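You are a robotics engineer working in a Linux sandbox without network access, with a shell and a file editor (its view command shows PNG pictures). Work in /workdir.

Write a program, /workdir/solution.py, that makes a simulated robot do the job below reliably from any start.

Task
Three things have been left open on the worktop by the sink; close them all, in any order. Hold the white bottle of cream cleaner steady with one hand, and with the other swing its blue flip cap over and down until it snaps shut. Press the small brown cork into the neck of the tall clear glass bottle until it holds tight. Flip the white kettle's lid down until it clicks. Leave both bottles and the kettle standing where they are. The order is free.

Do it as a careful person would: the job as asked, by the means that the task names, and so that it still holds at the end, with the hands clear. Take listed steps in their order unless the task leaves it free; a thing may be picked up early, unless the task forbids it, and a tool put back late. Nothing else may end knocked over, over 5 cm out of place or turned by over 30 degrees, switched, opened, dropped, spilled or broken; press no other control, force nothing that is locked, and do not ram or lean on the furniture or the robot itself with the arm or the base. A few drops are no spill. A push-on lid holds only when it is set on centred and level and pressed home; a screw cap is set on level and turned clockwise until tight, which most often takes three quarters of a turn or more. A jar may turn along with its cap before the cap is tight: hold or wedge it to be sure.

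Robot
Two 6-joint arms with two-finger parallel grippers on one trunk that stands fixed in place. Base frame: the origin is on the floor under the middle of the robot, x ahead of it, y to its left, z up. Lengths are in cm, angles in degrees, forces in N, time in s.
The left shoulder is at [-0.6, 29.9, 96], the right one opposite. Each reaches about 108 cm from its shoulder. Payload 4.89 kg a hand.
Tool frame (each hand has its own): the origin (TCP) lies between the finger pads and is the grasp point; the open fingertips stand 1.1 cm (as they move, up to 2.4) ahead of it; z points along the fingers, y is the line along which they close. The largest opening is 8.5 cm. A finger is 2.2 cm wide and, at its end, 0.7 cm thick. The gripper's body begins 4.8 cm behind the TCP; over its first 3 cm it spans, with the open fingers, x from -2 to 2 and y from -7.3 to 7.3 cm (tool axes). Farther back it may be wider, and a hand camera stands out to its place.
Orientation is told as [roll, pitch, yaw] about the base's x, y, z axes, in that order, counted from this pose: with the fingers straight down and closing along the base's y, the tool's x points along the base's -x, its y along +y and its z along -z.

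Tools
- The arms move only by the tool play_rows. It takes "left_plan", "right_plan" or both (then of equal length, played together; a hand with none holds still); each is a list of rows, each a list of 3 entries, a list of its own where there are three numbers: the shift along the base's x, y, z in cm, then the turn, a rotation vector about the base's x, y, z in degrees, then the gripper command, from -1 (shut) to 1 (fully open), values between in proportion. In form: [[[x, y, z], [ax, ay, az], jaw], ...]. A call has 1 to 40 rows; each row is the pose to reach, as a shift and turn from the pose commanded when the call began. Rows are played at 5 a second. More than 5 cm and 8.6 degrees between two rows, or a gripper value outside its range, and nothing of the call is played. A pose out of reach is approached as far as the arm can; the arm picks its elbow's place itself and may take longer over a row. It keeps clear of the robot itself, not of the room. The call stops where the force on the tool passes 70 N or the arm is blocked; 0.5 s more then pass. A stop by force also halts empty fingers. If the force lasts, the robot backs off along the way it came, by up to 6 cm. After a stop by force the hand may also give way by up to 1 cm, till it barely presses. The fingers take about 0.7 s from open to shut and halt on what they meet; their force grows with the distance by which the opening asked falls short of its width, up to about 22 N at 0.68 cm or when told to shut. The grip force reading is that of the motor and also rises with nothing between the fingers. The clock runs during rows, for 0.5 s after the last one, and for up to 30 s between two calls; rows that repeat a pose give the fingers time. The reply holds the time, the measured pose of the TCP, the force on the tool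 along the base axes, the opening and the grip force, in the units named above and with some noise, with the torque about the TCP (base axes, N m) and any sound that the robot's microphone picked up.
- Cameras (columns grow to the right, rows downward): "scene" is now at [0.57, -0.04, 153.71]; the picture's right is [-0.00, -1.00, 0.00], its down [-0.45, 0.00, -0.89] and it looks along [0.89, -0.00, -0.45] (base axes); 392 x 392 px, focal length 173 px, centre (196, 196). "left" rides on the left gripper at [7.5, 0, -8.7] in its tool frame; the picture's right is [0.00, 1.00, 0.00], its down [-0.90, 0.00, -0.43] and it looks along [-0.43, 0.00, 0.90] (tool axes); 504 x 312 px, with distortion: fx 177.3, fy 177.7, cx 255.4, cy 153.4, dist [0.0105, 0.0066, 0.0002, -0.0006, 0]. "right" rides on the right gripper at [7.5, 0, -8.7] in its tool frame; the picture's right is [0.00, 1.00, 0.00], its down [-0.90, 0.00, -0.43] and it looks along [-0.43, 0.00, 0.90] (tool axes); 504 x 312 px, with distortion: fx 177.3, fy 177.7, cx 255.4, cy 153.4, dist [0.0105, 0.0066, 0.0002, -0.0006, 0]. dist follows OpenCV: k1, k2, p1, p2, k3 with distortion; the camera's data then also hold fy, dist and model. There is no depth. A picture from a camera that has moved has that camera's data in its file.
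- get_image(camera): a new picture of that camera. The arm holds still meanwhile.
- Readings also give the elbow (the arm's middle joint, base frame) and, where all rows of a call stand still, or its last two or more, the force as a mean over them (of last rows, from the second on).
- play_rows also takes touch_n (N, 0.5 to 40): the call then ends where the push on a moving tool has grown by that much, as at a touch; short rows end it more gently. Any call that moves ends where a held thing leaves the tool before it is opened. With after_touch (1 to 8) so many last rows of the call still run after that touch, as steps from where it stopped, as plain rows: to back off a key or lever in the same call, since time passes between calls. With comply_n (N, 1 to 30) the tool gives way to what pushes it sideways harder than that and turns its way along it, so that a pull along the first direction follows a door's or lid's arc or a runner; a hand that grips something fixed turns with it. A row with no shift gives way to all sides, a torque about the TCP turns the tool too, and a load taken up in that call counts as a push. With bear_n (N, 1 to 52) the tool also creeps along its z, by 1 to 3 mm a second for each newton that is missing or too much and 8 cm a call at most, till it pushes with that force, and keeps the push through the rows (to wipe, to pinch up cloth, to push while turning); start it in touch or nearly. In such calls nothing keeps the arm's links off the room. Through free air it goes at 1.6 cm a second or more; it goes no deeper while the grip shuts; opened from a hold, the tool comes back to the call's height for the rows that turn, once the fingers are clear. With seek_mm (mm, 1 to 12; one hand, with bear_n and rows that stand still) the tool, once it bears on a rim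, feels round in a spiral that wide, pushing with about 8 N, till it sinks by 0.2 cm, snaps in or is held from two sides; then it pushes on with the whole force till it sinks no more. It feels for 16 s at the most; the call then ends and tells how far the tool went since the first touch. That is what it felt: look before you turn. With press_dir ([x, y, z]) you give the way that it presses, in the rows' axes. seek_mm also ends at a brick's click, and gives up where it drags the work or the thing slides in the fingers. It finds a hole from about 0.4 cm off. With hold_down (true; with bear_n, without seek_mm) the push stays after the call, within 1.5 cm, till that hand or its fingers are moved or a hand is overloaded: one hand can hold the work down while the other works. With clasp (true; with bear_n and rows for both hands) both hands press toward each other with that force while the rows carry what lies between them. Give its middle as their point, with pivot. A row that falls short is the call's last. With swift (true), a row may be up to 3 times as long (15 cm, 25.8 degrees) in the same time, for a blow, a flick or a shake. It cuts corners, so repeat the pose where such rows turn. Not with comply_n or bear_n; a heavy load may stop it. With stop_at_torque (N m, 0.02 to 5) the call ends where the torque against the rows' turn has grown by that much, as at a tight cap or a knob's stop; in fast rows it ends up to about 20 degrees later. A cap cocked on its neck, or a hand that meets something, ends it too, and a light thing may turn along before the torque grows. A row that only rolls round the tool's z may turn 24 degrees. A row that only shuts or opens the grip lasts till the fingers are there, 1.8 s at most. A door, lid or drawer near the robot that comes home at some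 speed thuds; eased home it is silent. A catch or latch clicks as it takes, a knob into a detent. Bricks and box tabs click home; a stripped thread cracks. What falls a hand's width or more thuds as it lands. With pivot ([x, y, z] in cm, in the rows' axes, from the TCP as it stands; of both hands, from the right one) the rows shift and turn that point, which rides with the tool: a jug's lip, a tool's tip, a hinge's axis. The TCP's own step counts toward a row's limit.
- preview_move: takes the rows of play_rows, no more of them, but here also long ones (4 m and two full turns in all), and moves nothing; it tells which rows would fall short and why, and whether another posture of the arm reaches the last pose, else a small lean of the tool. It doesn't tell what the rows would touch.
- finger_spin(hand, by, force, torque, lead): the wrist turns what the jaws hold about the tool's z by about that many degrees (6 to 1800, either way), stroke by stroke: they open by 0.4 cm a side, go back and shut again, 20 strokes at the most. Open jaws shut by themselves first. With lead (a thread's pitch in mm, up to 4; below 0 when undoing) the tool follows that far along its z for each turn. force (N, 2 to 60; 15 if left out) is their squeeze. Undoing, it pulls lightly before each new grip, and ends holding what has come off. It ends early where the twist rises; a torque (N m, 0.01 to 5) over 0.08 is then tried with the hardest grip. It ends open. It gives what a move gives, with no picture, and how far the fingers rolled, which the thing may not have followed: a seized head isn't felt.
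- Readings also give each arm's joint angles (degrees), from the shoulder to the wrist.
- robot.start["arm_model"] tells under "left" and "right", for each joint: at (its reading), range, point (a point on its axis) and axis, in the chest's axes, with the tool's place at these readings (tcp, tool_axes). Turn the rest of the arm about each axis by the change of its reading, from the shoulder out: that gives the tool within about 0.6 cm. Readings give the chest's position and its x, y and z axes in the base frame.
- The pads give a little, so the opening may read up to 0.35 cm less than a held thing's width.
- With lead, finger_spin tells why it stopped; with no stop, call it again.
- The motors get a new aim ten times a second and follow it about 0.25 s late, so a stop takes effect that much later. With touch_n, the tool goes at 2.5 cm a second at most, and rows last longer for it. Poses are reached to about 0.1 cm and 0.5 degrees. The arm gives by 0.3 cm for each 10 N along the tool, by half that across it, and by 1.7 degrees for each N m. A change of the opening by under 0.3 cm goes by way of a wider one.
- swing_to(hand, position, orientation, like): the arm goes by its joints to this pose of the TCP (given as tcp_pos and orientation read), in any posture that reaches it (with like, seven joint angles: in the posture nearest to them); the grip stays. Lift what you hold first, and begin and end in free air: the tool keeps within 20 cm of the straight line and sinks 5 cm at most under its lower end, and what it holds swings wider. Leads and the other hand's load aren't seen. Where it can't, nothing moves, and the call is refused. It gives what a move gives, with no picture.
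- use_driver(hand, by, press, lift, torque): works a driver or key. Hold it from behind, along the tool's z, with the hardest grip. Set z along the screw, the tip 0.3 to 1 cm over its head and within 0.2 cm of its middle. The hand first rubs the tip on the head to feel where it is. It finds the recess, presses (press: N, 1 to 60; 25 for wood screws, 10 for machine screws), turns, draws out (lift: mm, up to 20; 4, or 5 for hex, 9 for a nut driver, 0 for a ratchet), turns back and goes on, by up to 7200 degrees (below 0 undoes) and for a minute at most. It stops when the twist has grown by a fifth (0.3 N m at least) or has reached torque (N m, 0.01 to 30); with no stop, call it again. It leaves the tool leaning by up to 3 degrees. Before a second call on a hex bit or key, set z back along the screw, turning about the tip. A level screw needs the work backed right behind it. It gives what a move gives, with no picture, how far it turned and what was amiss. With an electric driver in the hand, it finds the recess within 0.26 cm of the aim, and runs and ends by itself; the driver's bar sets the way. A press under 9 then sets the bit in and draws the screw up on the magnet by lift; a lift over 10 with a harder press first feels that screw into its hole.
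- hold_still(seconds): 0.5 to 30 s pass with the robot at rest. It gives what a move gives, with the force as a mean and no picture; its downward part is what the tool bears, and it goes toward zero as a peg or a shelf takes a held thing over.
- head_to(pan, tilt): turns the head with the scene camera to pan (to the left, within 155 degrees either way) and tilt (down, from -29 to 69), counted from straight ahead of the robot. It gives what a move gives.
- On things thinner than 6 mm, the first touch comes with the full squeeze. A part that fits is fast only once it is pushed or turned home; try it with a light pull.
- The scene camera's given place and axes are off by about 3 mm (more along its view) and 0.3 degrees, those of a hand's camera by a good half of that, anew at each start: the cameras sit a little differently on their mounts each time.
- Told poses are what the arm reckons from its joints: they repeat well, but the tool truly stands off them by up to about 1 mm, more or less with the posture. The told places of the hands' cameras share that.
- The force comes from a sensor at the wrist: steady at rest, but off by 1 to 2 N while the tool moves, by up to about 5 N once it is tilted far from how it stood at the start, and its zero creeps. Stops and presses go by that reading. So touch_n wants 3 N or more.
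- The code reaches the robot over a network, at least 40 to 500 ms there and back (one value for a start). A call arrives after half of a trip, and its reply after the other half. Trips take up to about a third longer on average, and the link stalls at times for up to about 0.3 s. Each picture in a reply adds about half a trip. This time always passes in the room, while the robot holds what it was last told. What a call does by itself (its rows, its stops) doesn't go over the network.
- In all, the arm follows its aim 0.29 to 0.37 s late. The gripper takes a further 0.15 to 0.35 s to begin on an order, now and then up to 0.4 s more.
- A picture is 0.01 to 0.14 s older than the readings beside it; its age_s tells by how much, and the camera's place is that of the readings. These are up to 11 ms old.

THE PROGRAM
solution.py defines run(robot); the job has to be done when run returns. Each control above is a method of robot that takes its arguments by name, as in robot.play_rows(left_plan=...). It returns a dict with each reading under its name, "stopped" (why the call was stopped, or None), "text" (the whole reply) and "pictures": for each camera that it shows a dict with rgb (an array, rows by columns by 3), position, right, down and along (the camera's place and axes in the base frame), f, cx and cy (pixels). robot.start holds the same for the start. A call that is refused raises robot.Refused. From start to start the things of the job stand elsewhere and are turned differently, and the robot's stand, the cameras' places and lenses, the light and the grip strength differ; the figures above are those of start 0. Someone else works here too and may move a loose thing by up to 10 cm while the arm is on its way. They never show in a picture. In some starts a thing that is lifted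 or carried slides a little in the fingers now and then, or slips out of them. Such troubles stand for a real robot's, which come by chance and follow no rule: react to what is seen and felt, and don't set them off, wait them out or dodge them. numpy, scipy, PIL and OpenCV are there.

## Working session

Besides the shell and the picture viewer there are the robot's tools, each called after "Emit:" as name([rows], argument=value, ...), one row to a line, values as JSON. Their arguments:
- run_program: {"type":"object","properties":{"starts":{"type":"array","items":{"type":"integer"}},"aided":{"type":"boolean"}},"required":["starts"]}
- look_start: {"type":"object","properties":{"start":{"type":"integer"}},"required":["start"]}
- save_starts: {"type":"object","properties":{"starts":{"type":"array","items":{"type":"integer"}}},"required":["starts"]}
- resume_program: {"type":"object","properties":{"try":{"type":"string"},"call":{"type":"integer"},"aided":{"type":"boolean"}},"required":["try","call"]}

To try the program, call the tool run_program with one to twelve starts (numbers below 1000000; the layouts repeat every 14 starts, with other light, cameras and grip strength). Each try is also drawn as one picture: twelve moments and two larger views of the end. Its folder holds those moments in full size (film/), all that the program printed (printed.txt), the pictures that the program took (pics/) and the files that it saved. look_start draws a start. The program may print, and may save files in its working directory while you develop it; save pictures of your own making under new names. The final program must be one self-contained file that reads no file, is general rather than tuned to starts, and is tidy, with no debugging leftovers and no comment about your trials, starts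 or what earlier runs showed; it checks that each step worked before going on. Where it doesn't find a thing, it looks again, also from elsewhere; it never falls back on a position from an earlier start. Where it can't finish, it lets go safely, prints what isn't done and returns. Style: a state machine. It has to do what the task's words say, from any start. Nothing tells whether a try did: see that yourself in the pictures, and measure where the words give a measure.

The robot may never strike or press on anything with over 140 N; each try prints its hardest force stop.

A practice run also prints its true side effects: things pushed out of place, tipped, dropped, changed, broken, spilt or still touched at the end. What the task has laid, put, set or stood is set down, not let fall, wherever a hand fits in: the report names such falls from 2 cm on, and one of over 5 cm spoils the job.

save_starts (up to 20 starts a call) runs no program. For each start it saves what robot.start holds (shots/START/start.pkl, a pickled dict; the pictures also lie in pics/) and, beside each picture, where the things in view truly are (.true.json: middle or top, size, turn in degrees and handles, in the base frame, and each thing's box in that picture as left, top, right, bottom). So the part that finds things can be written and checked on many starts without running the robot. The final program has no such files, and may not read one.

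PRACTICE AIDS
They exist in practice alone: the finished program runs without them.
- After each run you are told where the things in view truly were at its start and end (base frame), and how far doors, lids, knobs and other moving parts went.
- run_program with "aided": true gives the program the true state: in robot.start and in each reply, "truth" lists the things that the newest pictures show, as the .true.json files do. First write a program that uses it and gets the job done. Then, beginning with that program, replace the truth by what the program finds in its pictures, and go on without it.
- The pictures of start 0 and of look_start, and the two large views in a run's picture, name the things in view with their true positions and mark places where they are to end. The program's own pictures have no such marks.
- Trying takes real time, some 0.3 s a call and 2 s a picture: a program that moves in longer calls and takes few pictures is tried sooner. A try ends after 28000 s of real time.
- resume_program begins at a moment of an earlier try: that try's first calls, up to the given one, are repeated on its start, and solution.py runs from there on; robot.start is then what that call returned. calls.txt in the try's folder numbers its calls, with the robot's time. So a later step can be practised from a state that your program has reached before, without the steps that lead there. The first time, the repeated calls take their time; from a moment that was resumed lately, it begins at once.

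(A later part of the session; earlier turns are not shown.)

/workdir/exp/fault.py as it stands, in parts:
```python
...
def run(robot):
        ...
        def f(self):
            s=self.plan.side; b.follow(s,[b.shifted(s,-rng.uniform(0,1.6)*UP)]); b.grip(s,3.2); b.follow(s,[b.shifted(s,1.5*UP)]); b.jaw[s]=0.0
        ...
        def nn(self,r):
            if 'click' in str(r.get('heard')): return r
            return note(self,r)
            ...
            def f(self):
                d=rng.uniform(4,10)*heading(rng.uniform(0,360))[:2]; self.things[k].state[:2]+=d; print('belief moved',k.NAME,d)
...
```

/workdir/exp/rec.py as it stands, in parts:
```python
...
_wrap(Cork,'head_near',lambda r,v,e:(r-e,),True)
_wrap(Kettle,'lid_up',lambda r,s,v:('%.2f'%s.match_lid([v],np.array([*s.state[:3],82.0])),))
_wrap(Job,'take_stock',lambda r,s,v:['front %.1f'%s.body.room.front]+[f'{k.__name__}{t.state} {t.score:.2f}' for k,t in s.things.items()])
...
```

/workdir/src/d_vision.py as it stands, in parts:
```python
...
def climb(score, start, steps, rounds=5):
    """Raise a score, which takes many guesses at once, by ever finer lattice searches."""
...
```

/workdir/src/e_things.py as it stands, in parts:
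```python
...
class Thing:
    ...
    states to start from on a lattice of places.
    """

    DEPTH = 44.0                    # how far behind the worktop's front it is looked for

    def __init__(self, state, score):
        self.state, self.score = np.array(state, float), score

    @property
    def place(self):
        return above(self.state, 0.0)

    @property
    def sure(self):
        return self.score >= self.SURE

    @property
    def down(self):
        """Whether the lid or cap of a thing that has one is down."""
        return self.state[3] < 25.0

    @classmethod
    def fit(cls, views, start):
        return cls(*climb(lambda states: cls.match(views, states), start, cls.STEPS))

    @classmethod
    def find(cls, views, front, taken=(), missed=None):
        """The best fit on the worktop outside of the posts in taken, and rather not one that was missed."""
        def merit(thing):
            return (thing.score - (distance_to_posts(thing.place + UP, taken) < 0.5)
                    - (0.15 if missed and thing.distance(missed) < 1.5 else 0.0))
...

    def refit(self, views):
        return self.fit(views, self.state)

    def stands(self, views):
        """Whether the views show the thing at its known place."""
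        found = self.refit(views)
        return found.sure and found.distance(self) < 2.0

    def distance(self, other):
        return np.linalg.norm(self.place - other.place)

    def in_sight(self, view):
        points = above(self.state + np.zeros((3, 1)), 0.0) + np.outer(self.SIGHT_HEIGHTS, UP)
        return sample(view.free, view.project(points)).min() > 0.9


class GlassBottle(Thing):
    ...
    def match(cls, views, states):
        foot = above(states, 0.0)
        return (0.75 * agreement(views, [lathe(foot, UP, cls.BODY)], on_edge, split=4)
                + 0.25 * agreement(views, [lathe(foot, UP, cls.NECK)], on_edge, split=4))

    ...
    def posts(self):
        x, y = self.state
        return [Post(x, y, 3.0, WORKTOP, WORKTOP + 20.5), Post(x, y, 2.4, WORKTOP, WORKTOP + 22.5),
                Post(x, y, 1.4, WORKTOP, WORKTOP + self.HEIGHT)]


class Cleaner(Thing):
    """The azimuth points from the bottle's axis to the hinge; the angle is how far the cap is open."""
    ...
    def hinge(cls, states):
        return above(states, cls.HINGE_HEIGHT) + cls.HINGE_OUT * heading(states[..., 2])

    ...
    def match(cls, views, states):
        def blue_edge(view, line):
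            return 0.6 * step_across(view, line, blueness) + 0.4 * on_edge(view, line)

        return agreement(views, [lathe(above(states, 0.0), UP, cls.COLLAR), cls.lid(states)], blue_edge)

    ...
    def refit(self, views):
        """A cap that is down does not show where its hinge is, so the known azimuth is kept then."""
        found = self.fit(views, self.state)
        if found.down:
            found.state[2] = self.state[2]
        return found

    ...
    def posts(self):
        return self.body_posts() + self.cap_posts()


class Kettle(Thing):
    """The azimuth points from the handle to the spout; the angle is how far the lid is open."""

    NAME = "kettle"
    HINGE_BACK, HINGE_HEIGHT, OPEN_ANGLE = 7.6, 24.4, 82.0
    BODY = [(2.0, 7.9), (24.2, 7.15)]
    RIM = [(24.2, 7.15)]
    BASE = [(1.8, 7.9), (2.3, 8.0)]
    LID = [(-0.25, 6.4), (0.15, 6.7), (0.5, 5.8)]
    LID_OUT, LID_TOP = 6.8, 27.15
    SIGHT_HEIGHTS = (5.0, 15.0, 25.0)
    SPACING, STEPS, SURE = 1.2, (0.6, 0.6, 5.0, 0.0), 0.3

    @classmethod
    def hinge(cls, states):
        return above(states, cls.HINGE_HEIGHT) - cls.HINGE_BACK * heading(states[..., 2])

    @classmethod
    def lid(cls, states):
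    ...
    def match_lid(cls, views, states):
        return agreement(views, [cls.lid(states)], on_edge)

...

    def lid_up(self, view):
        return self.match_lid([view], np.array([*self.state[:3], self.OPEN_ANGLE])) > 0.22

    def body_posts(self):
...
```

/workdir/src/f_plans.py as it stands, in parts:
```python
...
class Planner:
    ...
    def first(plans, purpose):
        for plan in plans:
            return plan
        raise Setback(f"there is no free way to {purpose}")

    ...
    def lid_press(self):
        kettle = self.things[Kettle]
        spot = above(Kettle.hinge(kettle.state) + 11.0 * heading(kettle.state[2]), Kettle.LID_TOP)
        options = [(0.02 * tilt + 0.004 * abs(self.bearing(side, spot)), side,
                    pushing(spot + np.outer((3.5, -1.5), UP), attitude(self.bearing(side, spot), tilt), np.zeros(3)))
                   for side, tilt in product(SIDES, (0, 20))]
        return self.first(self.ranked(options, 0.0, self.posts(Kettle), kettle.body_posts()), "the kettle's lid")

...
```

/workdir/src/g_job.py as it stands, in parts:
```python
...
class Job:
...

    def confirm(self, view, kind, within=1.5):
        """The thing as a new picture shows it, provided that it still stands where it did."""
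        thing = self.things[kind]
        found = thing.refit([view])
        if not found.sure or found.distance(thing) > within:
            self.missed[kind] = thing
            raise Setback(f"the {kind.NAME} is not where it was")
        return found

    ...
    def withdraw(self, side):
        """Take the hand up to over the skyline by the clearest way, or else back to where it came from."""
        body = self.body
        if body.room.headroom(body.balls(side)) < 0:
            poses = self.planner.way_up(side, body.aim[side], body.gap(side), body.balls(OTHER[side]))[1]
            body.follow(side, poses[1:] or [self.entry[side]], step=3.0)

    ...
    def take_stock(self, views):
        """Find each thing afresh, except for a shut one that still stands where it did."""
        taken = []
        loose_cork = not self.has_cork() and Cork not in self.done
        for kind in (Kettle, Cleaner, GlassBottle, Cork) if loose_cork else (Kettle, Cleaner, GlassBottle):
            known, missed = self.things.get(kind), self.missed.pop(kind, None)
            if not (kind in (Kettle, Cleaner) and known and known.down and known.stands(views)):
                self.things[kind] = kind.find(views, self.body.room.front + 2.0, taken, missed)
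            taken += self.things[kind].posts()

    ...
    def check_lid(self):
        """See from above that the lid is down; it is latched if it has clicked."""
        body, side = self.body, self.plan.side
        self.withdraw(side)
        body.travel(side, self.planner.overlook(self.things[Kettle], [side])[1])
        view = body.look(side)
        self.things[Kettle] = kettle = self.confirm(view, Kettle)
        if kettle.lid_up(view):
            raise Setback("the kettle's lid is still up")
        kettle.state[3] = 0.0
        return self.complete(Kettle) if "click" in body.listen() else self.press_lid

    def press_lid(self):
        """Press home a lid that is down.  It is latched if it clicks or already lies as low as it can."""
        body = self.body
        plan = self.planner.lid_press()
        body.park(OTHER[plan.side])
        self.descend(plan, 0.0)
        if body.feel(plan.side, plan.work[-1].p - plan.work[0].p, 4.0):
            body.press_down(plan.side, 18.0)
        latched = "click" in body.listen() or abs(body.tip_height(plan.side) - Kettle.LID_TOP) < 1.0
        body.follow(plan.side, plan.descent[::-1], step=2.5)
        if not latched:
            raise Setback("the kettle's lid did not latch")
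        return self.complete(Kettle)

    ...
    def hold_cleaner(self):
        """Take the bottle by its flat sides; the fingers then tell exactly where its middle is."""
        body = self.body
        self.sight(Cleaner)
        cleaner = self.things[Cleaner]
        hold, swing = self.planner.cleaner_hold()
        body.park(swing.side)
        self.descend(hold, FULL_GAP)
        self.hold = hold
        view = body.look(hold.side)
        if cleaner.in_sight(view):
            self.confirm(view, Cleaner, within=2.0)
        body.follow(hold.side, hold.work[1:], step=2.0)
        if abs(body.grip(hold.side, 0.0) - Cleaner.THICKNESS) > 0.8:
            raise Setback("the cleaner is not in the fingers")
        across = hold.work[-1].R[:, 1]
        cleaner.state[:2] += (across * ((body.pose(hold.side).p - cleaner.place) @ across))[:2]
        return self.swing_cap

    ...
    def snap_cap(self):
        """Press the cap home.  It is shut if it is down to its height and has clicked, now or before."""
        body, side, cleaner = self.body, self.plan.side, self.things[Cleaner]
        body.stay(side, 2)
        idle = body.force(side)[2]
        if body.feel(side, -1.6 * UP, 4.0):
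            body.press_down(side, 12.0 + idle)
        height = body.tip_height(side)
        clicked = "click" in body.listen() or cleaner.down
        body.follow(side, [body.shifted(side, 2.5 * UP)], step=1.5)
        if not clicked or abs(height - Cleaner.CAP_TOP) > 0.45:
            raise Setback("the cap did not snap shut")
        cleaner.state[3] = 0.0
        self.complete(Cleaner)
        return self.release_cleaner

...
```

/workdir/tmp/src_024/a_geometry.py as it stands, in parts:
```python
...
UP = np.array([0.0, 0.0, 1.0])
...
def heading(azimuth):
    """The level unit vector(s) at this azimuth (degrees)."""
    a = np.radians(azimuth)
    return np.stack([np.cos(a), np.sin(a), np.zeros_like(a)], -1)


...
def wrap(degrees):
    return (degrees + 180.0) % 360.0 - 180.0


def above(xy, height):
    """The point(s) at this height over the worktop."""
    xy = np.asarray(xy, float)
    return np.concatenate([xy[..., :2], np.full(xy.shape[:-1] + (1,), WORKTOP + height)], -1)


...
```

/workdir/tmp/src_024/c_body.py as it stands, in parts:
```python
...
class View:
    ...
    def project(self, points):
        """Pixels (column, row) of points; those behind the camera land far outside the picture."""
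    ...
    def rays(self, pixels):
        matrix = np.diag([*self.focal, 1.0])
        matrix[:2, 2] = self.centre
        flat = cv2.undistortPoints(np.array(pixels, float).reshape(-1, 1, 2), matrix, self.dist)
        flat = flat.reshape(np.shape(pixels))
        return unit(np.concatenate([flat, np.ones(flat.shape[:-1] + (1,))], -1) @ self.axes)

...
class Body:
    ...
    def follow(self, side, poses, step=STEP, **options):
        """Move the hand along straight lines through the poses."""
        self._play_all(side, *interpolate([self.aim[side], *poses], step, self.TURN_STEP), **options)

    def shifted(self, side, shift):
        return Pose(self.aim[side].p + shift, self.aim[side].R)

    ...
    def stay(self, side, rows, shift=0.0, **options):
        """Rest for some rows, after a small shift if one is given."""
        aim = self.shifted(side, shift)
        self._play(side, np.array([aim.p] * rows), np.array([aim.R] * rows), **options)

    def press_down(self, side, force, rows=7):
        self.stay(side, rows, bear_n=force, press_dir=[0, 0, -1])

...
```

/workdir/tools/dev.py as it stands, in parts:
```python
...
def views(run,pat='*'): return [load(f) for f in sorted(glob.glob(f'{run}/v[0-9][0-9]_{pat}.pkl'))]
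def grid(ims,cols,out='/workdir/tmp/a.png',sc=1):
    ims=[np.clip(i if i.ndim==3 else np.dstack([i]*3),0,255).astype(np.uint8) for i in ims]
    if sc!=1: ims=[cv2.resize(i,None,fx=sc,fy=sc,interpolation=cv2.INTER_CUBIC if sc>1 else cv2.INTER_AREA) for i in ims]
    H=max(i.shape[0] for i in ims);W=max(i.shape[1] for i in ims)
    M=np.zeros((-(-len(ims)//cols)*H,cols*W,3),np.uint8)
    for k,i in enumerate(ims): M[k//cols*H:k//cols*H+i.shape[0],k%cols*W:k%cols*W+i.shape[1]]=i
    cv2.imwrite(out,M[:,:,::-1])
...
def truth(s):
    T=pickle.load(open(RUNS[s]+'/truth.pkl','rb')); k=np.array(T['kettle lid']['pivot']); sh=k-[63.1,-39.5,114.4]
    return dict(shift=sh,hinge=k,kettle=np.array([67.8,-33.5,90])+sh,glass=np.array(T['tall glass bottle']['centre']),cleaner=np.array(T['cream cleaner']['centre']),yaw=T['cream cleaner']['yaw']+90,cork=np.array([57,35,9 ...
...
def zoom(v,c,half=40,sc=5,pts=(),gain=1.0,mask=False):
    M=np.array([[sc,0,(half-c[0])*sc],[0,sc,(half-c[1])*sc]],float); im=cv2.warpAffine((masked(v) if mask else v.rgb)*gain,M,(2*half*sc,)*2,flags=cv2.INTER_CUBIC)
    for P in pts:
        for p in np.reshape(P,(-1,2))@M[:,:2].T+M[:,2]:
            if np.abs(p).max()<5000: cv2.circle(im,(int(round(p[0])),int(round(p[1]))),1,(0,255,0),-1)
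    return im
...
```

```bash
cd /workdir && for s in 2 5 11; do echo == $s; grep -E "press_lid|take_stock|refit Cleaner|snap_cap.*(touch|bear)|hold_cleaner . n3 " runs/027_start$s/log.txt | sed 's/Cork\[.*//' | cut -c1-175 | head -24; done; for s in 2 5 11; do grep -E "check_mouth|corked|head_near|seat_cork.*(touch|bear)|release_cork" runs/027_start$s/log.txt | cut -c1-150 | grep -v look; done
```

```text
== 2
   take_stock front 47.8 Kettle[ 72.7  -38.82  57.12  82.  ] 0.40 Cleaner[ 63.76 -10.21  50.   151.  ] 0.56 GlassBottle[60.92 22.95] 0.63 
   refit Cleaner [ 63.74 -10.19  48.   150.  ] 0.76 d0.04
  41.4 press_lid r n1  [70.41, -36.17, 132.3] err [-0.1  -0.09  0.05] F [0.3 1.  0.2] gap 0.0 28.3  
  44.2 press_lid r n5  [74.2, -35.75, 123.1] err [ 0.03 -0.01  0.05] F [-0.1  0.2  0. ] gap 0.0 28.4  
  49.1 press_lid r n25 {'touch_n': 4.0} [74.22, -35.77, 119.37] err [ 0.05 -0.03  1.32] F [-0.3  0.2  1.1] gap 0.0 27.9  stopped in row 22 (right hand): the force on the tool 
  51.3 press_lid r n7 {'bear_n': 18.0} [74.18, -35.64, 118.93] err [-0.04  0.13 -0.44] F [ 1.52  3.68 12.65] gap 0.0 27.7  
  53.4 press_lid r n7  [70.44, -36.21, 131.25] err [-0.07 -0.13 -1.  ] F [ 0.1  0.3 -0.2] gap 0.0 28.1  
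   take_stock front 47.8 Kettle[ 72.33 -38.6   57.12   0.  ] 0.56 Cleaner[ 63.75 -10.21  49.   152.  ] 0.53 GlassBottle[60.92 22.92] 0.62 
   refit Cleaner [ 63.7  -10.18  48.   149.  ] 0.73 d0.06
  95.4 press_lid r n1  [70.33, -36.09, 132.28] err [-0.06 -0.01  0.03] F [-0.1  0.7  0.1] gap 0.0 28.5  
  97.2 press_lid r n5  [73.97, -35.84, 123.0] err [-0.09 -0.1  -0.05] F [-0.1  0.  -0.2] gap 0.0 27.9  
 102.0 press_lid r n25 {'touch_n': 4.0} [73.99, -35.85, 119.42] err [-0.07 -0.11  1.37] F [0.2 0.4 1.4] gap 0.0 28.0  stopped in row 21 (right hand): the force on the tool cha
 104.2 press_lid r n7 {'bear_n': 18.0} [73.96, -35.66, 118.93] err [-0.03  0.19 -0.49] F [ 0.65  3.16 12.47] gap 0.0 28.3  
 106.3 press_lid r n7  [70.41, -36.25, 131.22] err [ 0.02 -0.17 -1.03] F [-0.6  0.3  0.3] gap 0.0 27.9  
   take_stock front 48.0 Kettle[ 72.21 -38.6   57.12   0.  ] 0.56 Cleaner[ 63.72 -10.18  50.   150.  ] 0.56 GlassBottle[60.92 22.92] 0.60 
   refit Cleaner [ 63.7  -10.18  48.5  151.  ] 0.75 d0.02
 150.0 press_lid r n1  [70.44, -36.25, 132.22] err [ 0.05 -0.06 -0.03] F [ 0.  -0.2 -0.1] gap 0.0 27.9  
 151.8 press_lid r n5  [74.08, -35.94, 122.97] err [ 0.02 -0.08 -0.08] F [-0.2  0.4  0.1] gap 0.0 27.8  
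 156.6 press_lid r n25 {'touch_n': 4.0} [74.08, -35.93, 119.45] err [ 0.02 -0.07  1.4 ] F [0.1 0.9 1.8] gap 0.0 27.9  stopped in row 21 (right hand): the force on the tool cha
 158.8 press_lid r n7 {'bear_n': 18.0} [74.05, -35.98, 119.29] err [-0.03 -0.05 -0.16] F [ 1.16  0.02 14.72] gap 0.0 27.9  
 160.9 press_lid r n7  [70.4, -36.16, 131.31] err [ 0.01  0.03 -0.94] F [0.1 0.  0. ] gap 0.0 28.1  
   refit Cleaner [ 63.92 -10.4   45.   154.5 ] 0.72 d0.30
   refit Cleaner [ 63.87 -10.13  47.5  150.5 ] 0.54 d0.28
 181.2 hold_cleaner l n3  [62.8, -9.22, 99.98] err [ 0.01  0.05 -0.02] F [ 2.44  1.55 -0.61] gap 4.56 34.3  
== 5
   take_stock front 48.5 Kettle[ 73.11 -28.06  55.56  82.  ] 0.46 Cleaner[ 53.01  23.2  175.   149.5 ] 0.65 GlassBottle[69.67 43.15] 0.56 
  44.4 press_lid r n1  [66.75, -27.52, 132.24] err [-0.08 -0.   -0.01] F [-0.1  0.3  0. ] gap 0.0 22.5  
  46.5 press_lid r n6  [74.93, -25.63, 123.05] err [ 0.04 -0.03 -0.  ] F [-0.1  0.5  0.2] gap 0.0 22.3  
  51.5 press_lid r n25 {'touch_n': 4.0} [74.91, -25.63, 119.4] err [ 0.02 -0.03  1.35] F [-0.3  0.7  2.1] gap 0.0 22.8  stopped in row 22 (right hand): the force on the tool c
  53.7 press_lid r n7 {'bear_n': 18.0} [74.96, -25.48, 117.67] err [ 0.05  0.15 -1.73] F [2.29 2.71 5.49] gap 0.0 22.1  
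  56.4 press_lid r n9  [66.77, -27.65, 132.14] err [-0.06 -0.13 -0.11] F [-0.1  0.2 -0.1] gap 0.0 21.9 click 
   take_stock front 48.5 Kettle[ 72.96 -28.4   55.56   0.  ] 0.45 Cleaner[ 52.98  23.2  175.   149.  ] 0.66 GlassBottle[69.8  43.07] 0.51 
 100.8 press_lid r n1  [66.81, -27.48, 132.23] err [-0.06  0.   -0.02] F [ 0.2  0.3 -0.3] gap 0.0 25.2  
 102.9 press_lid r n6  [74.9, -25.55, 123.07] err [-0.02  0.01  0.02] F [-0.5  0.1  0. ] gap 0.0 25.3  
 107.8 press_lid r n25 {'touch_n': 4.0} [74.89, -25.56, 119.36] err [-0.03 -0.    1.31] F [0.7 0.9 1.9] gap 0.0 25.1  stopped in row 22 (right hand): the force on the tool cha
 110.1 press_lid r n7 {'bear_n': 18.0} [74.98, -25.46, 117.66] err [ 0.09  0.1  -1.7 ] F [2.5  2.73 4.92] gap 0.0 24.7  
 112.8 press_lid r n9  [66.76, -27.61, 132.08] err [-0.11 -0.13 -0.17] F [ 0.3  0.9 -0.5] gap 0.0 25.1 click 
   take_stock front 48.5 Kettle[ 73.   -28.36  55.56   0.  ] 0.45 Cleaner[ 52.98  23.27 176.   150.  ] 0.66 GlassBottle[69.47 43.07] 0.56 
 158.8 press_lid r n1  [66.9, -27.52, 132.24] err [ 0.03  0.03 -0.01] F [ 0.7  0.1 -0.8] gap 0.0 24.9  
 160.8 press_lid r n6  [74.93, -25.58, 123.06] err [0.01 0.05 0.01] F [-0.4  0.  -0.1] gap 0.0 25.2  
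 165.9 press_lid r n25 {'touch_n': 4.0} [74.97, -25.57, 119.37] err [0.05 0.06 1.32] F [0.7 0.8 1.4] gap 0.0 25.2  stopped in row 22 (right hand): the force on the tool change
 168.2 press_lid r n7 {'bear_n': 18.0} [75.04, -25.46, 117.35] err [ 0.07  0.11 -2.02] F [3.07 3.22 4.13] gap 0.0 25.0  
 170.8 press_lid r n9  [66.71, -27.69, 132.04] err [-0.16 -0.14 -0.21] F [ 0.5 -0.1 -0.5] gap 0.0 25.3 click 
   take_stock front 48.5 Kettle[ 73.   -28.44  55.56   0.  ] 0.48 Cleaner[ 52.98  23.2  175.   150.  ] 0.64 GlassBottle[69.55 43.07] 0.56 
   refit Cleaner [ 53.1   23.25 176.5  153.  ] 0.82 d0.13
   refit Cleaner [ 53.05  23.22 172.5  145.5 ] 0.43 d0.06
 216.9 hold_cleaner r n3  [53.02, 21.65, 100.03] err [ 0.02 -0.    0.03] F [-5.72 -0.37  2.58] gap 4.56 31.0  
 232.4 snap_cap l n8 {'touch_n': 4.0} [52.5, 23.35, 114.17] err [-0.06  0.07  1.  ] F [-0.4 -0.9  0.5] gap 0.0 21.2 click stopped in row 6 (left hand): the force on the tool c
 234.6 snap_cap l n7 {'bear_n': 11.7} [52.47, 23.34, 114.16] err [-0.03 -0.01 -0.01] F [-0.55 -0.52 10.66] gap 0.0 21.4  
== 11
   take_stock front 43.0 Kettle[ 67.65 -33.46  54.    82.  ] 0.45 Cleaner[ 67.33  -1.6  275.5  143.5 ] 0.62 GlassBottle[49.07  9.37] 0.61 
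  42.6 press_lid r n2  [69.67, -30.81, 132.23] err [ 0.02  0.05 -0.02] F [ 0.1 -0.7  0.1] gap 0.0 33.6  
  44.5 press_lid r n5  [69.68, -30.85, 123.1] err [0.03 0.01 0.05] F [ 0.3 -0.1  0. ] gap 0.0 32.8  
  49.4 press_lid r n25 {'touch_n': 4.0} [69.69, -30.85, 119.48] err [0.04 0.01 1.43] F [0.3 0.  1.4] gap 0.0 32.9  stopped in row 21 (right hand): the force on the tool change
  51.6 press_lid r n7 {'bear_n': 18.0} [69.67, -30.86, 119.41] err [-0.02 -0.01 -0.07] F [ 1.73  0.01 15.2 ] gap 0.0 33.4  
  53.9 press_lid r n7  [69.65, -30.82, 131.28] err [ 0.    0.04 -0.97] F [-0.3 -0.1 -0.3] gap 0.0 33.1  
   refit Cleaner [ 67.43  -1.5  276.5  151.  ] 0.77 d0.14
   refit Cleaner [ 67.13  -1.5  278.5  146.5 ] 0.50 d0.30
  70.5 hold_cleaner r n3  [65.84, -1.67, 100.08] err [0.   0.01 0.08] F [3.7  4.22 2.83] gap 4.56 40.9  
  88.6 snap_cap l n8 {'touch_n': 4.0} [67.45, -1.44, 113.88] err [-0.03  0.02  0.82] F [ 0.3 -1.8  1.1] gap 0.0 23.8 click stopped in row 7 (left hand): the force on the tool 
  90.8 snap_cap l n7 {'bear_n': 12.1} [67.42, -1.41, 113.81] err [-0.03  0.03 -0.07] F [ 0.97 -1.24 10.02] gap 0.0 23.9  
   take_stock front 43.0 Kettle[ 67.65 -33.61  54.     0.  ] 0.45 Cleaner[ 67.33  -1.58 181.    -2.  ] 0.67 GlassBottle[49.1   9.37] 0.61 
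   refit Cleaner [ 67.51  -1.43 181.   -10.  ] 0.78 d0.23
   refit Cleaner [ 67.63  -0.97 181.    -9.  ] 0.47 d0.47
 152.3 hold_cleaner l n3  [67.49, 0.52, 100.0] err [ 0.02 -0.01  0.  ] F [-0.38 -1.21  2.56] gap 7.8 41.0  
   refit Cleaner [ 67.11  -1.6  181.    -1.5 ] 0.67 d0.44
   take_stock front 43.0 Kettle[ 67.65 -33.61  54.     0.  ] 0.45 Cleaner[ 67.51  -1.43 181.   -10.  ] 0.78 GlassBottle[49.1   9.45] 0.64 
   refit Cleaner [ 67.31  -1.5  181.   -11.5 ] 0.78 d0.21
   refit Cleaner [ 67.41  -1.18 181.    -3.  ] 0.47 d0.34
 204.0 hold_cleaner l n3  [67.32, 0.4, 100.04] err [ 0.05 -0.06  0.04] F [-0.94 -1.5   2.48] gap 7.8 40.7  
   refit Cleaner [ 66.91  -1.68 181.    -2.  ] 0.67 d0.44
   take_stock front 43.0 Kettle[ 67.65 -33.61  54.     0.  ] 0.45 Cleaner[ 67.31  -1.5  181.   -11.5 ] 0.78 GlassBottle[49.07  9.42] 0.61 
   refit Cleaner [ 66.98  -1.73 181.    -3.5 ] 0.66 d0.40
   take_stock front 43.0 Kettle[ 67.65 -33.61  54.     0.  ] 0.45 Cleaner[ 67.31  -1.5  181.   -11.5 ] 0.78 GlassBottle[49.1   9.35] 0.61 
   head_near [ 0.12 -0.11  0.  ]
 389.7 check_mouth l n22  [57.51, 21.49, 132.01] err [ 0.01 -0.12  0.01] F [1.3 1.4 1.3] gap 4.99 0.0  
 390.8 check_mouth l n2  [57.52, 21.58, 131.69] err [ 0.02 -0.03 -0.03] F [1.1 1.7 0.8] gap 4.99 0.0  
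   corked True 0.9670938
   head_near [-0.17  0.13  0.  ]
 393.2 check_mouth l n7  [60.75, 23.03, 128.16] err [ 0.08 -0.01  0.06] F [1.6 2.  1.2] gap 4.99 0.1  
 395.1 check_mouth l n3  [60.7, 23.03, 128.1] err [ 0.03 -0.01  0.  ] F [1.66 1.86 1.09] gap 2.28 34.6  
 412.4 release_cork l n3  [60.67, 23.01, 128.23] err [-0.01 -0.01  0.02] F [1.38 2.22 0.6 ] gap 5.04 0.1  
 413.6 release_cork l n2  [60.69, 23.02, 131.17] err [ 0.01  0.   -0.04] F [2.  2.3 0.9] gap 5.04 0.0  
   head_near [ 0.14 -0.18  0.  ]
 430.7 check_mouth l n19  [67.0, 40.65, 132.04] err [ 0.01 -0.03  0.04] F [ 0.3 -0.8 -0.1] gap 5.05 0.1  
 431.9 check_mouth l n2  [66.95, 40.67, 131.66] err [-0.04 -0.01 -0.06] F [ 0.4 -0.5 -0.1] gap 5.05 0.1  
   corked True 0.8331733
   head_near [-0.14  0.08  0.  ]
 434.3 check_mouth l n6  [68.96, 42.06, 128.07] err [-0.    0.03 -0.03] F [ 0.1 -0.9 -0.2] gap 5.05 0.1  
 436.3 check_mouth l n3  [68.96, 42.05, 128.08] err [-0.    0.02 -0.02] F [ 0.23 -0.8  -0.13] gap 2.29 30.4  
 454.9 release_cork l n3  [68.94, 42.06, 128.28] err [-0.09  0.04  0.11] F [ 0.04 -0.85 -1.36] gap 5.05 0.0  
 456.2 release_cork l n2  [68.94, 42.03, 131.17] err [-0.09  0.01 -0.  ] F [ 0.2 -0.9 -0.9] gap 5.05 0.1  
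   head_near [0.07 0.12 0.  ]
 302.1 check_mouth l n22  [47.22, 14.1, 132.77] err [ 0.06 -0.06 -0.03] F [-0.7 -1.1 -0.2] gap 5.04 0.1  
 303.3 check_mouth l n2  [45.49, 9.17, 131.95] err [ 0.08  0.   -0.05] F [-0.2 -0.8  0.3] gap 5.04 0.0  
 304.5 check_mouth l n2  [45.48, 9.15, 131.67] err [ 0.07 -0.02 -0.05] F [-0.4 -0.9  0.3] gap 5.04 0.1  
   corked True 0.9937035
   head_near [-0.43 -0.13  0.  ]
 307.1 check_mouth l n7  [48.88, 9.44, 128.12] err [ 0.05 -0.02  0.02] F [-0.3 -1.5  0.3] gap 5.04 0.1  
 309.2 check_mouth l n3  [48.88, 9.43, 128.13] err [ 0.05 -0.03  0.03] F [-0.15 -1.74  0.39] gap 2.28 41.0  
 326.2 release_cork l n3  [48.87, 9.4, 128.1] err [-0.03  0.01  0.02] F [-0.42 -1.51 -0.62] gap 5.04 0.1  
 327.5 release_cork l n2  [48.88, 9.42, 131.03] err [-0.02  0.03 -0.05] F [-0.4 -1.3 -0.5] gap 5.04 0.0  
```

```bash
cd /workdir && ls runs/027_start5/film; cat > tmp/q.py <<'E'
exec(open('tools/dev.py').read())
ims=[]
for r,s in (('runs/027_start5',5),('runs/027_start11',11)):
    T=truth(s); k=T['kettle']; a=heading(52.0)
    spot=above(T['hinge']+11*a,27.15)
    v=views(r,'check_lid')[0]
    ims.append(zoom(v,v.project(above(k,25)),half=75,sc=3,pts=[v.project(spot),v.project(above(k,25)),v.project(T['hinge'])]))
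    V=views(r,'survey')[5:10]
    for v in (V[1],V[4]): ims.append(zoom(v,v.project(above(k,20)),half=45,sc=5,pts=[v.project(spot),v.project(above(k,25)),v.project(T['hinge'])]))
grid(ims,3)
E
python tmp/q.py
```

```text
00_0s.png
01_44s.png
02_77s.png
03_122s.png
04_176s.png
05_241s.png
06_316s.png
07_421s.png
08_543s.png
09_632s.png
10_686s.png
11_726s.png
```

View /workdir/tmp/a.png

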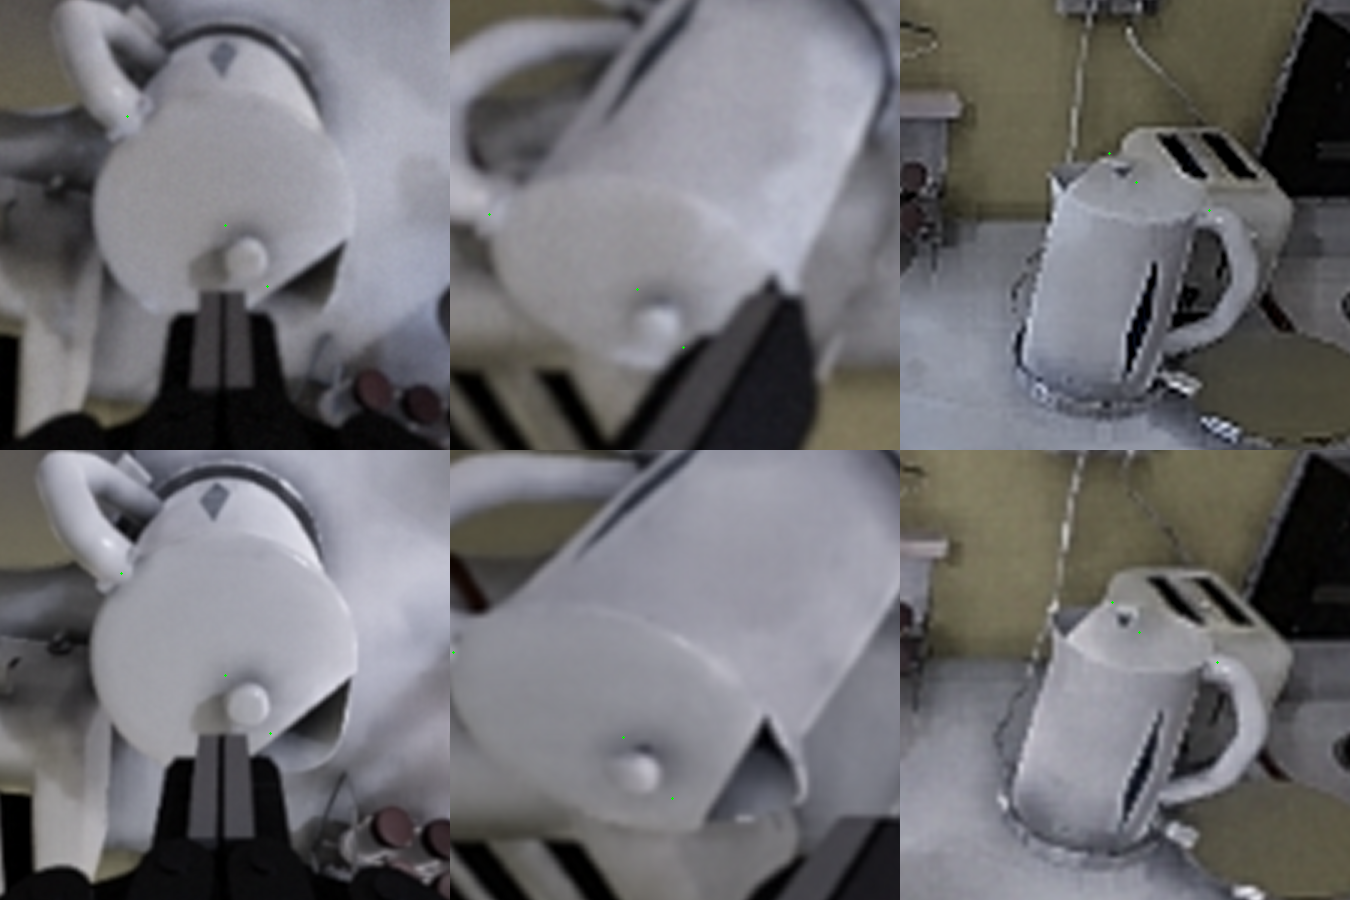

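```bash
cd /workdir && cat > tmp/q.py <<'E'
exec(open('tools/dev.py').read())
np.set_printoptions(precision=2,suppress=True)
for r,s,P in (('runs/027_start5',5,[(247,259),(658-450,324),(1122-900,162)]),('runs/027_start11',11,[(248,705-450),(642-450,773-450),(1128-900,608-450)])):
    T=truth(s); k=T['kettle']; a=heading(52.0)
    V=views(r,'survey')[5:10]; vs=[views(r,'check_lid')[0],V[1],V[4]]
    A=np.zeros((3,3));B=np.zeros(3)
    for v,p,(h,half,sc) in zip(vs,P,((25,75,3),(20,45,5),(20,45,5))):
        px=v.project(above(k,h))+np.array(p)/sc-half; d=v.rays(px); M=np.eye(3)-np.outer(d,d); A+=M; B+=M@v.origin
    X=np.linalg.solve(A,B); print(X,(X-k)@a,(X-k)@heading(142.),(X-T['hinge'])@a)
E
python tmp/q.py; grep -E "refit Kettle" runs/027_start5/log.txt | head -4;  grep -E "refit Kettle" runs/027_start11/log.txt | head -3; for s in 2 5; do grep -E "take_stock|refit Cleaner" runs/027_start$s/log.txt | sed 's/Cork\[.*//;s/Kettle.*Cleaner/Cleaner/' | cut -c1-175 | tail -12|head -7; done
```

```text
[ 73.81 -27.04 116.62] 1.7724674628010182 0.10191192033147375 9.394140918471937
[ 68.57 -32.06 116.94] 1.6116562989386491 0.28355303554515787 9.233329754609573
   refit Kettle [ 72.96 -28.44  55.56  82.  ] 0.45 d0.40
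   refit Kettle [ 72.96 -28.4   55.56  82.  ] 0.45 d0.04
   refit Kettle [ 73.26 -28.36  55.56   0.  ] 0.44 d0.30
   refit Kettle [ 72.96 -28.4   55.56   0.  ] 0.51 d0.00
   refit Kettle [ 67.65 -33.5   54.    82.  ] 0.51 d0.04
   refit Kettle [ 67.65 -33.61  54.    82.  ] 0.45 d0.11
   refit Kettle [ 67.58 -33.5   54.     0.  ] 0.44 d0.14
   take_stock front 48.0 Cleaner[ 63.58 -10.32 187.5   -2.  ] 0.59 GlassBottle[60.92 22.95] 0.60 
   refit Cleaner [ 63.66 -10.4  187.5  -12.  ] 0.63 d0.11
   take_stock front 47.8 Cleaner[ 63.58 -10.32 187.5   -2.  ] 0.59 GlassBottle[60.95 22.92] 0.64 
   refit Cleaner [ 63.88 -10.52 187.5  -15.5 ] 0.82 d0.36
   refit Cleaner [ 63.68 -10.45 187.5  -10.5 ] 0.62 d0.21
   take_stock front 47.8 Cleaner[ 63.88 -10.52 187.5  -15.5 ] 0.82 GlassBottle[60.9  22.85] 0.63 
   refit Cleaner [ 63.86 -10.5  187.5  -16.  ] 0.82 d0.04
   refit Cleaner [ 53.25  23.2  186.    20.5 ] 0.91 d0.02
   refit Cleaner [ 53.33  23.85 186.   -13.5 ] 0.37 d0.65
   refit Cleaner [ 53.25  23.18 186.    -7.  ] 0.73 d0.02
   take_stock front 48.5 Cleaner[ 53.25  23.2  186.    20.5 ] 0.91 GlassBottle[69.65 42.85] 0.55 
   refit Cleaner [ 53.23  23.23 186.     4.  ] 0.91 d0.04
   refit Cleaner [ 53.38  23.3  186.    -5.  ] 0.36 d0.17
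   refit Cleaner [ 53.18  23.25 186.    -4.  ] 0.68 d0.06
```

```bash
cd /workdir && cat > tmp/q.py <<'E'
exec(open('tools/dev.py').read())
np.set_printoptions(precision=2,suppress=True,linewidth=200)
for r in ('runs/027_start2','runs/027_start5','runs/027_start11','runs/024_start114','runs/024_start119','runs/024_start122'):
    s=int(r.split('start')[1])%14; T=truth(s); A=views(r,'survey')
    for i in list(range(0,len(A),5))[:8:3]+([len(A)-5] if len(A)>5 else []):
        V=A[i:i+5]; k=Kettle.find(V,45+T['shift'][0]); c=Cleaner.find(V,45+T['shift'][0],k.posts())
        print(r[5:],i//5,k.state[:2]-T['kettle'][:2],k.state[2],'%.2f lid %.2f'%(k.score,k.match_lid(V,k.state)),'|',c.state[:2]-T['cleaner'][:2],wrap(c.state[2]-T['yaw']),c.state[3],'%.2f'%c.score)
out=[]
for r in sorted(glob.glob('runs/024_start*')+glob.glob('runs/019_start*')):
    s=int(r.split('start')[1])%14; T=truth(s); V=views(r,'hold_cleaner')
    if len(V)<2: continue
    c=Cleaner([*T['cleaner'][:2],T['yaw'],150],1); v=V[1]; f=[]
    for a in range(0,360,45):
        w=Cleaner([*(T['cleaner'][:2]+5*heading(a)[:2]),T['yaw'],150],1)
        if w.in_sight(v):
            g=w.refit([v])
            if g.distance(w)<2: f.append(g.score)
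    print(s,c.in_sight(v),'%.2f'%c.refit([v]).score,np.sort(f)[::-1][:3])
E
python tmp/q.py
```

```text
027_start2 0 [-0.15 -0.29] 57.125 0.40 lid 0.40 | [-0.24 -0.21] 2.0 151.0 0.56
027_start2 3 [-0.04 -0.36] 228.3125 0.33 lid 0.20 | [-0.4  -0.33] 127.5 -2.0 0.59
027_start2 6 [-0.04 -0.4 ] 231.125 0.32 lid 0.18 | [-0.43 -0.33] 121.5 6.0 0.53
027_start2 9 [ 0.   -0.17] 228.3125 0.31 lid 0.17 | [-0.42 -0.35] 125.5 -2.0 0.60
027_start5 0 [0.3  0.44] 55.5625 0.46 lid 0.50 | [0.11 0.2 ] 0.0 149.5 0.65
027_start5 3 [0.34 0.06] 216.0 0.33 lid 0.18 | [0.07 0.2 ] 0.0 150.0 0.64
027_start5 6 [0.41 0.25] 219.4375 0.35 lid 0.22 | [0.3 0.2] 134.5 -2.0 0.71
027_start5 12 [0.15 0.21] 251.6875 0.33 lid 0.16 | [0.31 0.23] 29.0 -2.0 0.72
027_start11 0 [-0.15  0.04] 54.0 0.45 lid 0.42 | [-0.38 -0.2 ] -0.5 143.5 0.62
027_start11 3 [-0.22 -0.19] 311.6875 0.31 lid 0.12 | [-0.79 -0.27] -133.0 -1.5 0.67
027_start11 6 [-0.22 -0.19] 311.6875 0.31 lid 0.13 | [-1.08 -0.43] -117.5 -2.0 0.68
027_start11 7 [-0.11 -0.19] 270.3125 0.35 lid 0.24 | [-1.19 -0.53] -104.5 -2.0 0.66
024_start114 0 [-0.26  0.39] 56.8125 0.46 lid 0.47 | [-0.28 -0.15] 1.0 151.0 0.65
024_start119 0 [0.11 0.11] 56.1875 0.47 lid 0.47 | [-0.29 -0.19] -0.5 150.5 0.60
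024_start122 0 [-0.04  0.09] 52.75 0.46 lid 0.47 | [-0.18 -0.03] -1.5 145.0 0.65
6 True 0.77 [0.44 0.43 0.34]
7 True 0.52 [0.26 0.26 0.13]
8 True 0.50 [0.24 0.18 0.14]
9 True 0.67 [0.13 0.12 0.06]
10 True 0.53 [0.27 0.26 0.22]
11 True 0.49 [0.24 0.24 0.18]
12 True 0.58 [0.33 0.23 0.17]
13 True 0.50 [0.29 0.14 0.1 ]
0 True 0.54 [0.23 0.22 0.12]
1 True 0.71 [0.23 0.18 0.16]
2 True 0.55 [0.23 0.22 0.19]
3 True 0.50 [0.14 0.12 0.09]
4 True 0.48 [0.24 0.18 0.17]
5 True 0.42 [0.2  0.18 0.13]
6 True 0.48 [0.32 0.21 0.17]
7 True 0.51 [0.31 0.21 0.2 ]
8 True 0.58 [0.29 0.28 0.28]
9 True 0.68 [0.38 0.2  0.1 ]
10 True 0.53 [0.26 0.23 0.16]
11 True 0.48 [0.25 0.19 0.12]
12 True 0.56 [0.24 0.13 0.12]
13 True 0.67 [0.3 0.1 0.1]
```

```bash
cd /workdir && python - <<'E'
def edit(p,pairs):
    s=open(p).read()
    for a,b in pairs:
        assert s.count(a)==1,(s.count(a),a); s=s.replace(a,b)
    open(p,'w').write(s)
edit('src/e_things.py',[
('''    @property
    def down(self):
        """Whether the lid or cap of a thing that has one is down."""
        return self.state[3] < 25.0

''',''),
('''    def distance(self, other):
''','''    def updated(self, found, views):
        """What is known of the thing now that a new search has found this."""
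        return found

    def distance(self, other):
'''),
('''    def refit(self, views):
        """A cap that is down does not show where its hinge is, so the known azimuth is kept then."""
        found = self.fit(views, self.state)
        if found.down:
            found.state[2] = self.state[2]
        return found
''','''    @property
    def down(self):
        """Whether the cap is so far down that it hardly shows where its hinge is."""
        return self.state[3] < 50.0

    def refit(self, views):
        steps = np.array(self.STEPS) * [1, 1, not self.down, 1]
        return Cleaner(*climb(lambda states: self.match(views, states), self.state, steps))

    def updated(self, found, views):
        if not (self.down or found.down):
            return found
        lowered = Cleaner([*self.state[:3], 0.0], self.score)
        return lowered.refit(views) if lowered.stands(views) else found
'''),
('''    def lid_up(self, view):
        return self.match_lid([view], np.array([*self.state[:3], self.OPEN_ANGLE])) > 0.22
''','''    def updated(self, found, views):
        """A lid that is down does not show where its hinge is."""
        return self if self.stands(views) and not found.lid_up(views) else found

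    def lid_up(self, views):
        return self.match_lid(views, np.array([*self.state[:3], self.OPEN_ANGLE])) > 0.3
'''),
("    LID_OUT, LID_TOP = 6.8, 27.15\n","    LID_OUT, KNOB_OUT, LID_TOP = 6.8, 9.3, 27.15\n"),
])
edit('src/f_plans.py',[("Kettle.hinge(kettle.state) + 11.0 * heading","Kettle.hinge(kettle.state) + Kettle.KNOB_OUT * heading")])
edit('src/g_job.py',[
('''    def confirm(self, view, kind, within=1.5):
        """The thing as a new picture shows it, provided that it still stands where it did."""
        thing = self.things[kind]
        found = thing.refit([view])
        if not found.sure or found.distance(thing) > within:
''','''    def confirm(self, view, kind, within=1.5, doubt=0.0):
        """The thing as a new picture shows it, provided that it still stands where it did."""
        thing = self.things[kind]
        found = thing.refit([view])
        if found.score < kind.SURE - doubt or found.distance(thing) > within:
'''),
('''        """Find each thing afresh, except for a shut one that still stands where it did."""
''','''        """Find each thing afresh, the large ones first."""
'''),
('''            known, missed = self.things.get(kind), self.missed.pop(kind, None)
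            if not (kind in (Kettle, Cleaner) and known and known.down and known.stands(views)):
                self.things[kind] = kind.find(views, self.body.room.front + 2.0, taken, missed)
''','''            found = kind.find(views, self.body.room.front + 2.0, taken, self.missed.pop(kind, None))
            self.things[kind] = self.things[kind].updated(found, views) if kind in self.things else found
'''),
("kettle.lid_up(view)","kettle.lid_up([view])"),
('''        """Press home a lid that is down.  It is latched if it clicks or already lies as low as it can."""
        body = self.body
        plan = self.planner.lid_press()
''','''        """Press a lid that is down by its knob.  It is latched if it clicks or lies as low as it can."""
        body = self.body
        plan = self.planner.lid_press()
'''),
("body.press_down(plan.side, 18.0)","body.press_down(plan.side, 14.0)"),
('''        body.follow(plan.side, plan.descent[::-1], step=2.5)
        if not latched''','''        body.stay(plan.side, 2, shift=4.0 * UP)
        self.withdraw(plan.side)
        if not latched'''),
("self.confirm(view, Cleaner, within=2.0)","self.confirm(view, Cleaner, within=2.0, doubt=0.1)"),
("        body.follow(side, [body.shifted(side, 2.5 * UP)], step=1.5)\n        if not clicked","        body.stay(side, 2, shift=2.5 * UP)\n        if not clicked"),
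])
edit('exp/rec.py',[("s.match_lid([v],","s.match_lid(v,")])
E
sed -i "s/if 'click' in str(r.get('heard')): return r/if 'click' in str(r.get('heard')): return r/" exp/fault.py
(cat exp/fault.py; echo "MODES=['noclick noseat']") > tmp/f.py; ./build.sh exp/rec.py tmp/f.py
```

```text
(no output)
```

Emit:
run_program(starts=[2,5,11], aided=true)

```text
start 2: the program ran to its end; ended at 384 s after 183 calls; force stops 0; side effects: none; picture: runs/028_start2/film.png
truly, at the start (base frame, cm): cream cleaner middle [64.0, -10.0, 100.3], turned -42.0 degrees; cream cleaner flip lid middle [66.6, -7.1, 111.4], turned to 150.0 degrees (shut 0.0, open 150.0); tall glass bottle middle [61.2, 23.1, 107.5], turned 52.0 degrees; kettle lid middle [68.8, -43.7, 121.4], turned to 81.9 degrees (shut 0.0, open 82.0)
truly, at the end (base frame, cm): cream cleaner middle [64.3, -10.3, 100.3], turned -50.0 degrees; cream cleaner flip lid middle [64.3, -10.4, 111.0], turned to -0.0 degrees (shut 0.0, open 150.0); tall glass bottle middle [61.5, 23.2, 107.5], turned 53.0 degrees; kettle lid middle [72.5, -38.9, 114.3], turned to -0.0 degrees (shut 0.0, open 82.0); tall bottle's cork middle [61.5, 23.2, 125.4], turned -104.0 degrees
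truly, parts that move: cream cleaner flip lid turns from 0 (shut) to 150 (open) degrees: 150 at the start, -0 to 150 on the way, -0 at the end; kettle lid turns from 0 (shut) to 82 (open) degrees: 81.9 at the start, -0 to 81.9 on the way, -0 at the end; kettle switch turns from 0 (shut) to 14 (open) degrees: -0 at the start, -0 to -0 on the way, -0 at the end; toaster lever slides from 0 (shut) to 58 (open) mm: -0 at the start, -0 to -0 on the way, -0 at the end; toaster cancel button slides from 0 (shut) to 4 (open) mm: -0 at the start, -0 to -0 on the way, -0 at the end; browning dial turns from 0 (shut) to 270 (open) degrees: 0 at the start, 0 to 0 on the way, 0 at the end
mode noclick noseat
Setback in snap_cap: the cap did not snap shut
Setback in hold_cleaner: the cream cleaner is not where it was

start 5: the program ran to its end; ended at 531 s after 247 calls; force stops 0; side effects: none; picture: runs/028_start5/film.png
truly, at the start (base frame, cm): cream cleaner middle [52.9, 23.0, 100.3], turned 85.0 degrees; cream cleaner flip lid middle [49.0, 23.3, 111.4], turned to 150.0 degrees (shut 0.0, open 150.0); tall glass bottle middle [69.5, 42.8, 107.5], turned -140.0 degrees; kettle lid middle [68.8, -33.7, 121.4], turned to 81.9 degrees (shut 0.0, open 82.0)
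truly, at the end (base frame, cm): cream cleaner middle [53.1, 23.0, 100.3], turned 84.0 degrees; cream cleaner flip lid middle [53.1, 23.0, 111.0], turned to -0.0 degrees (shut 0.0, open 150.0); tall glass bottle middle [69.8, 43.1, 107.5], turned -139.0 degrees; kettle lid middle [72.5, -29.0, 114.3], turned to -0.0 degrees (shut 0.0, open 82.0); tall bottle's cork middle [69.8, 43.1, 125.4], turned -84.0 degrees
truly, parts that move: cream cleaner flip lid turns from 0 (shut) to 150 (open) degrees: 150 at the start, -0 to 150 on the way, -0 at the end; kettle lid turns from 0 (shut) to 82 (open) degrees: 81.9 at the start, -0 to 81.9 on the way, -0 at the end; kettle switch turns from 0 (shut) to 14 (open) degrees: -0 at the start, -0 to -0 on the way, -0 at the end; toaster lever slides from 0 (shut) to 58 (open) mm: -0 at the start, -0 to -0 on the way, -0 at the end; browning dial turns from 0 (shut) to 270 (open) degrees: 0 at the start, 0 to 0 on the way, 0 at the end; toaster cancel button slides from 0 (shut) to 4 (open) mm: -0 at the start, -0 to -0 on the way, -0 at the end
mode noclick noseat
Setback in snap_cap: the cap did not snap shut
Setback in hold_cleaner: the cream cleaner is not where it was
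Setback in hold_cleaner: the cream cleaner is not where it was
Setback in hold_cleaner: the cream cleaner is not where it was
Setback in hold_cleaner: the cream cleaner is not where it was
Setback in hold_cleaner: the cream cleaner is not where it was
Not done: the cream cleaner's cap is not shut

start 11: the program ran to its end; ended at 467 s after 222 calls; force stops 0; side effects: none; picture: runs/028_start11/film.png
truly, at the start (base frame, cm): cream cleaner middle [67.7, -1.4, 100.3], turned -174.0 degrees; cream cleaner flip lid middle [68.1, -5.3, 111.4], turned to 150.0 degrees (shut 0.0, open 150.0); tall glass bottle middle [49.5, 9.4, 107.5], turned 169.0 degrees; kettle lid middle [63.8, -38.7, 121.4], turned to 81.9 degrees (shut 0.0, open 82.0)
truly, at the end (base frame, cm): cream cleaner middle [70.4, -2.8, 100.3], turned 151.0 degrees; cream cleaner flip lid middle [70.4, -2.7, 111.0], turned to -0.0 degrees (shut 0.0, open 150.0); tall glass bottle middle [49.2, 9.3, 107.5], turned 168.0 degrees; kettle lid middle [67.5, -34.0, 114.3], turned to -0.0 degrees (shut 0.0, open 82.0)
truly, parts that move: cream cleaner flip lid turns from 0 (shut) to 150 (open) degrees: 150 at the start, -0 to 150 on the way, -0 at the end; kettle lid turns from 0 (shut) to 82 (open) degrees: 81.9 at the start, -0 to 81.9 on the way, -0 at the end; kettle switch turns from 0 (shut) to 14 (open) degrees: -0 at the start, -0 to -0 on the way, -0 at the end; toaster lever slides from 0 (shut) to 58 (open) mm: -0 at the start, -0 to -0 on the way, -0 at the end; browning dial turns from 0 (shut) to 270 (open) degrees: 0 at the start, 0 to 0 on the way, 0 at the end; toaster cancel button slides from 0 (shut) to 4 (open) mm: -0 at the start, -0 to -0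 on the way, -0 at the end
mode noclick noseat
Setback in snap_cap: the cap did not snap shut
Setback in hold_cleaner: the cleaner is not in the fingers
Setback in hold_cleaner: there is no free way to hold the cleaner
Setback in hold_cleaner: there is no free way to hold the cleaner
Setback in hold_cleaner: there is no free way to hold the cleaner
Setback in hold_cleaner: there is no free way to hold the cleaner
Not done: the cream cleaner's cap is not shut
```

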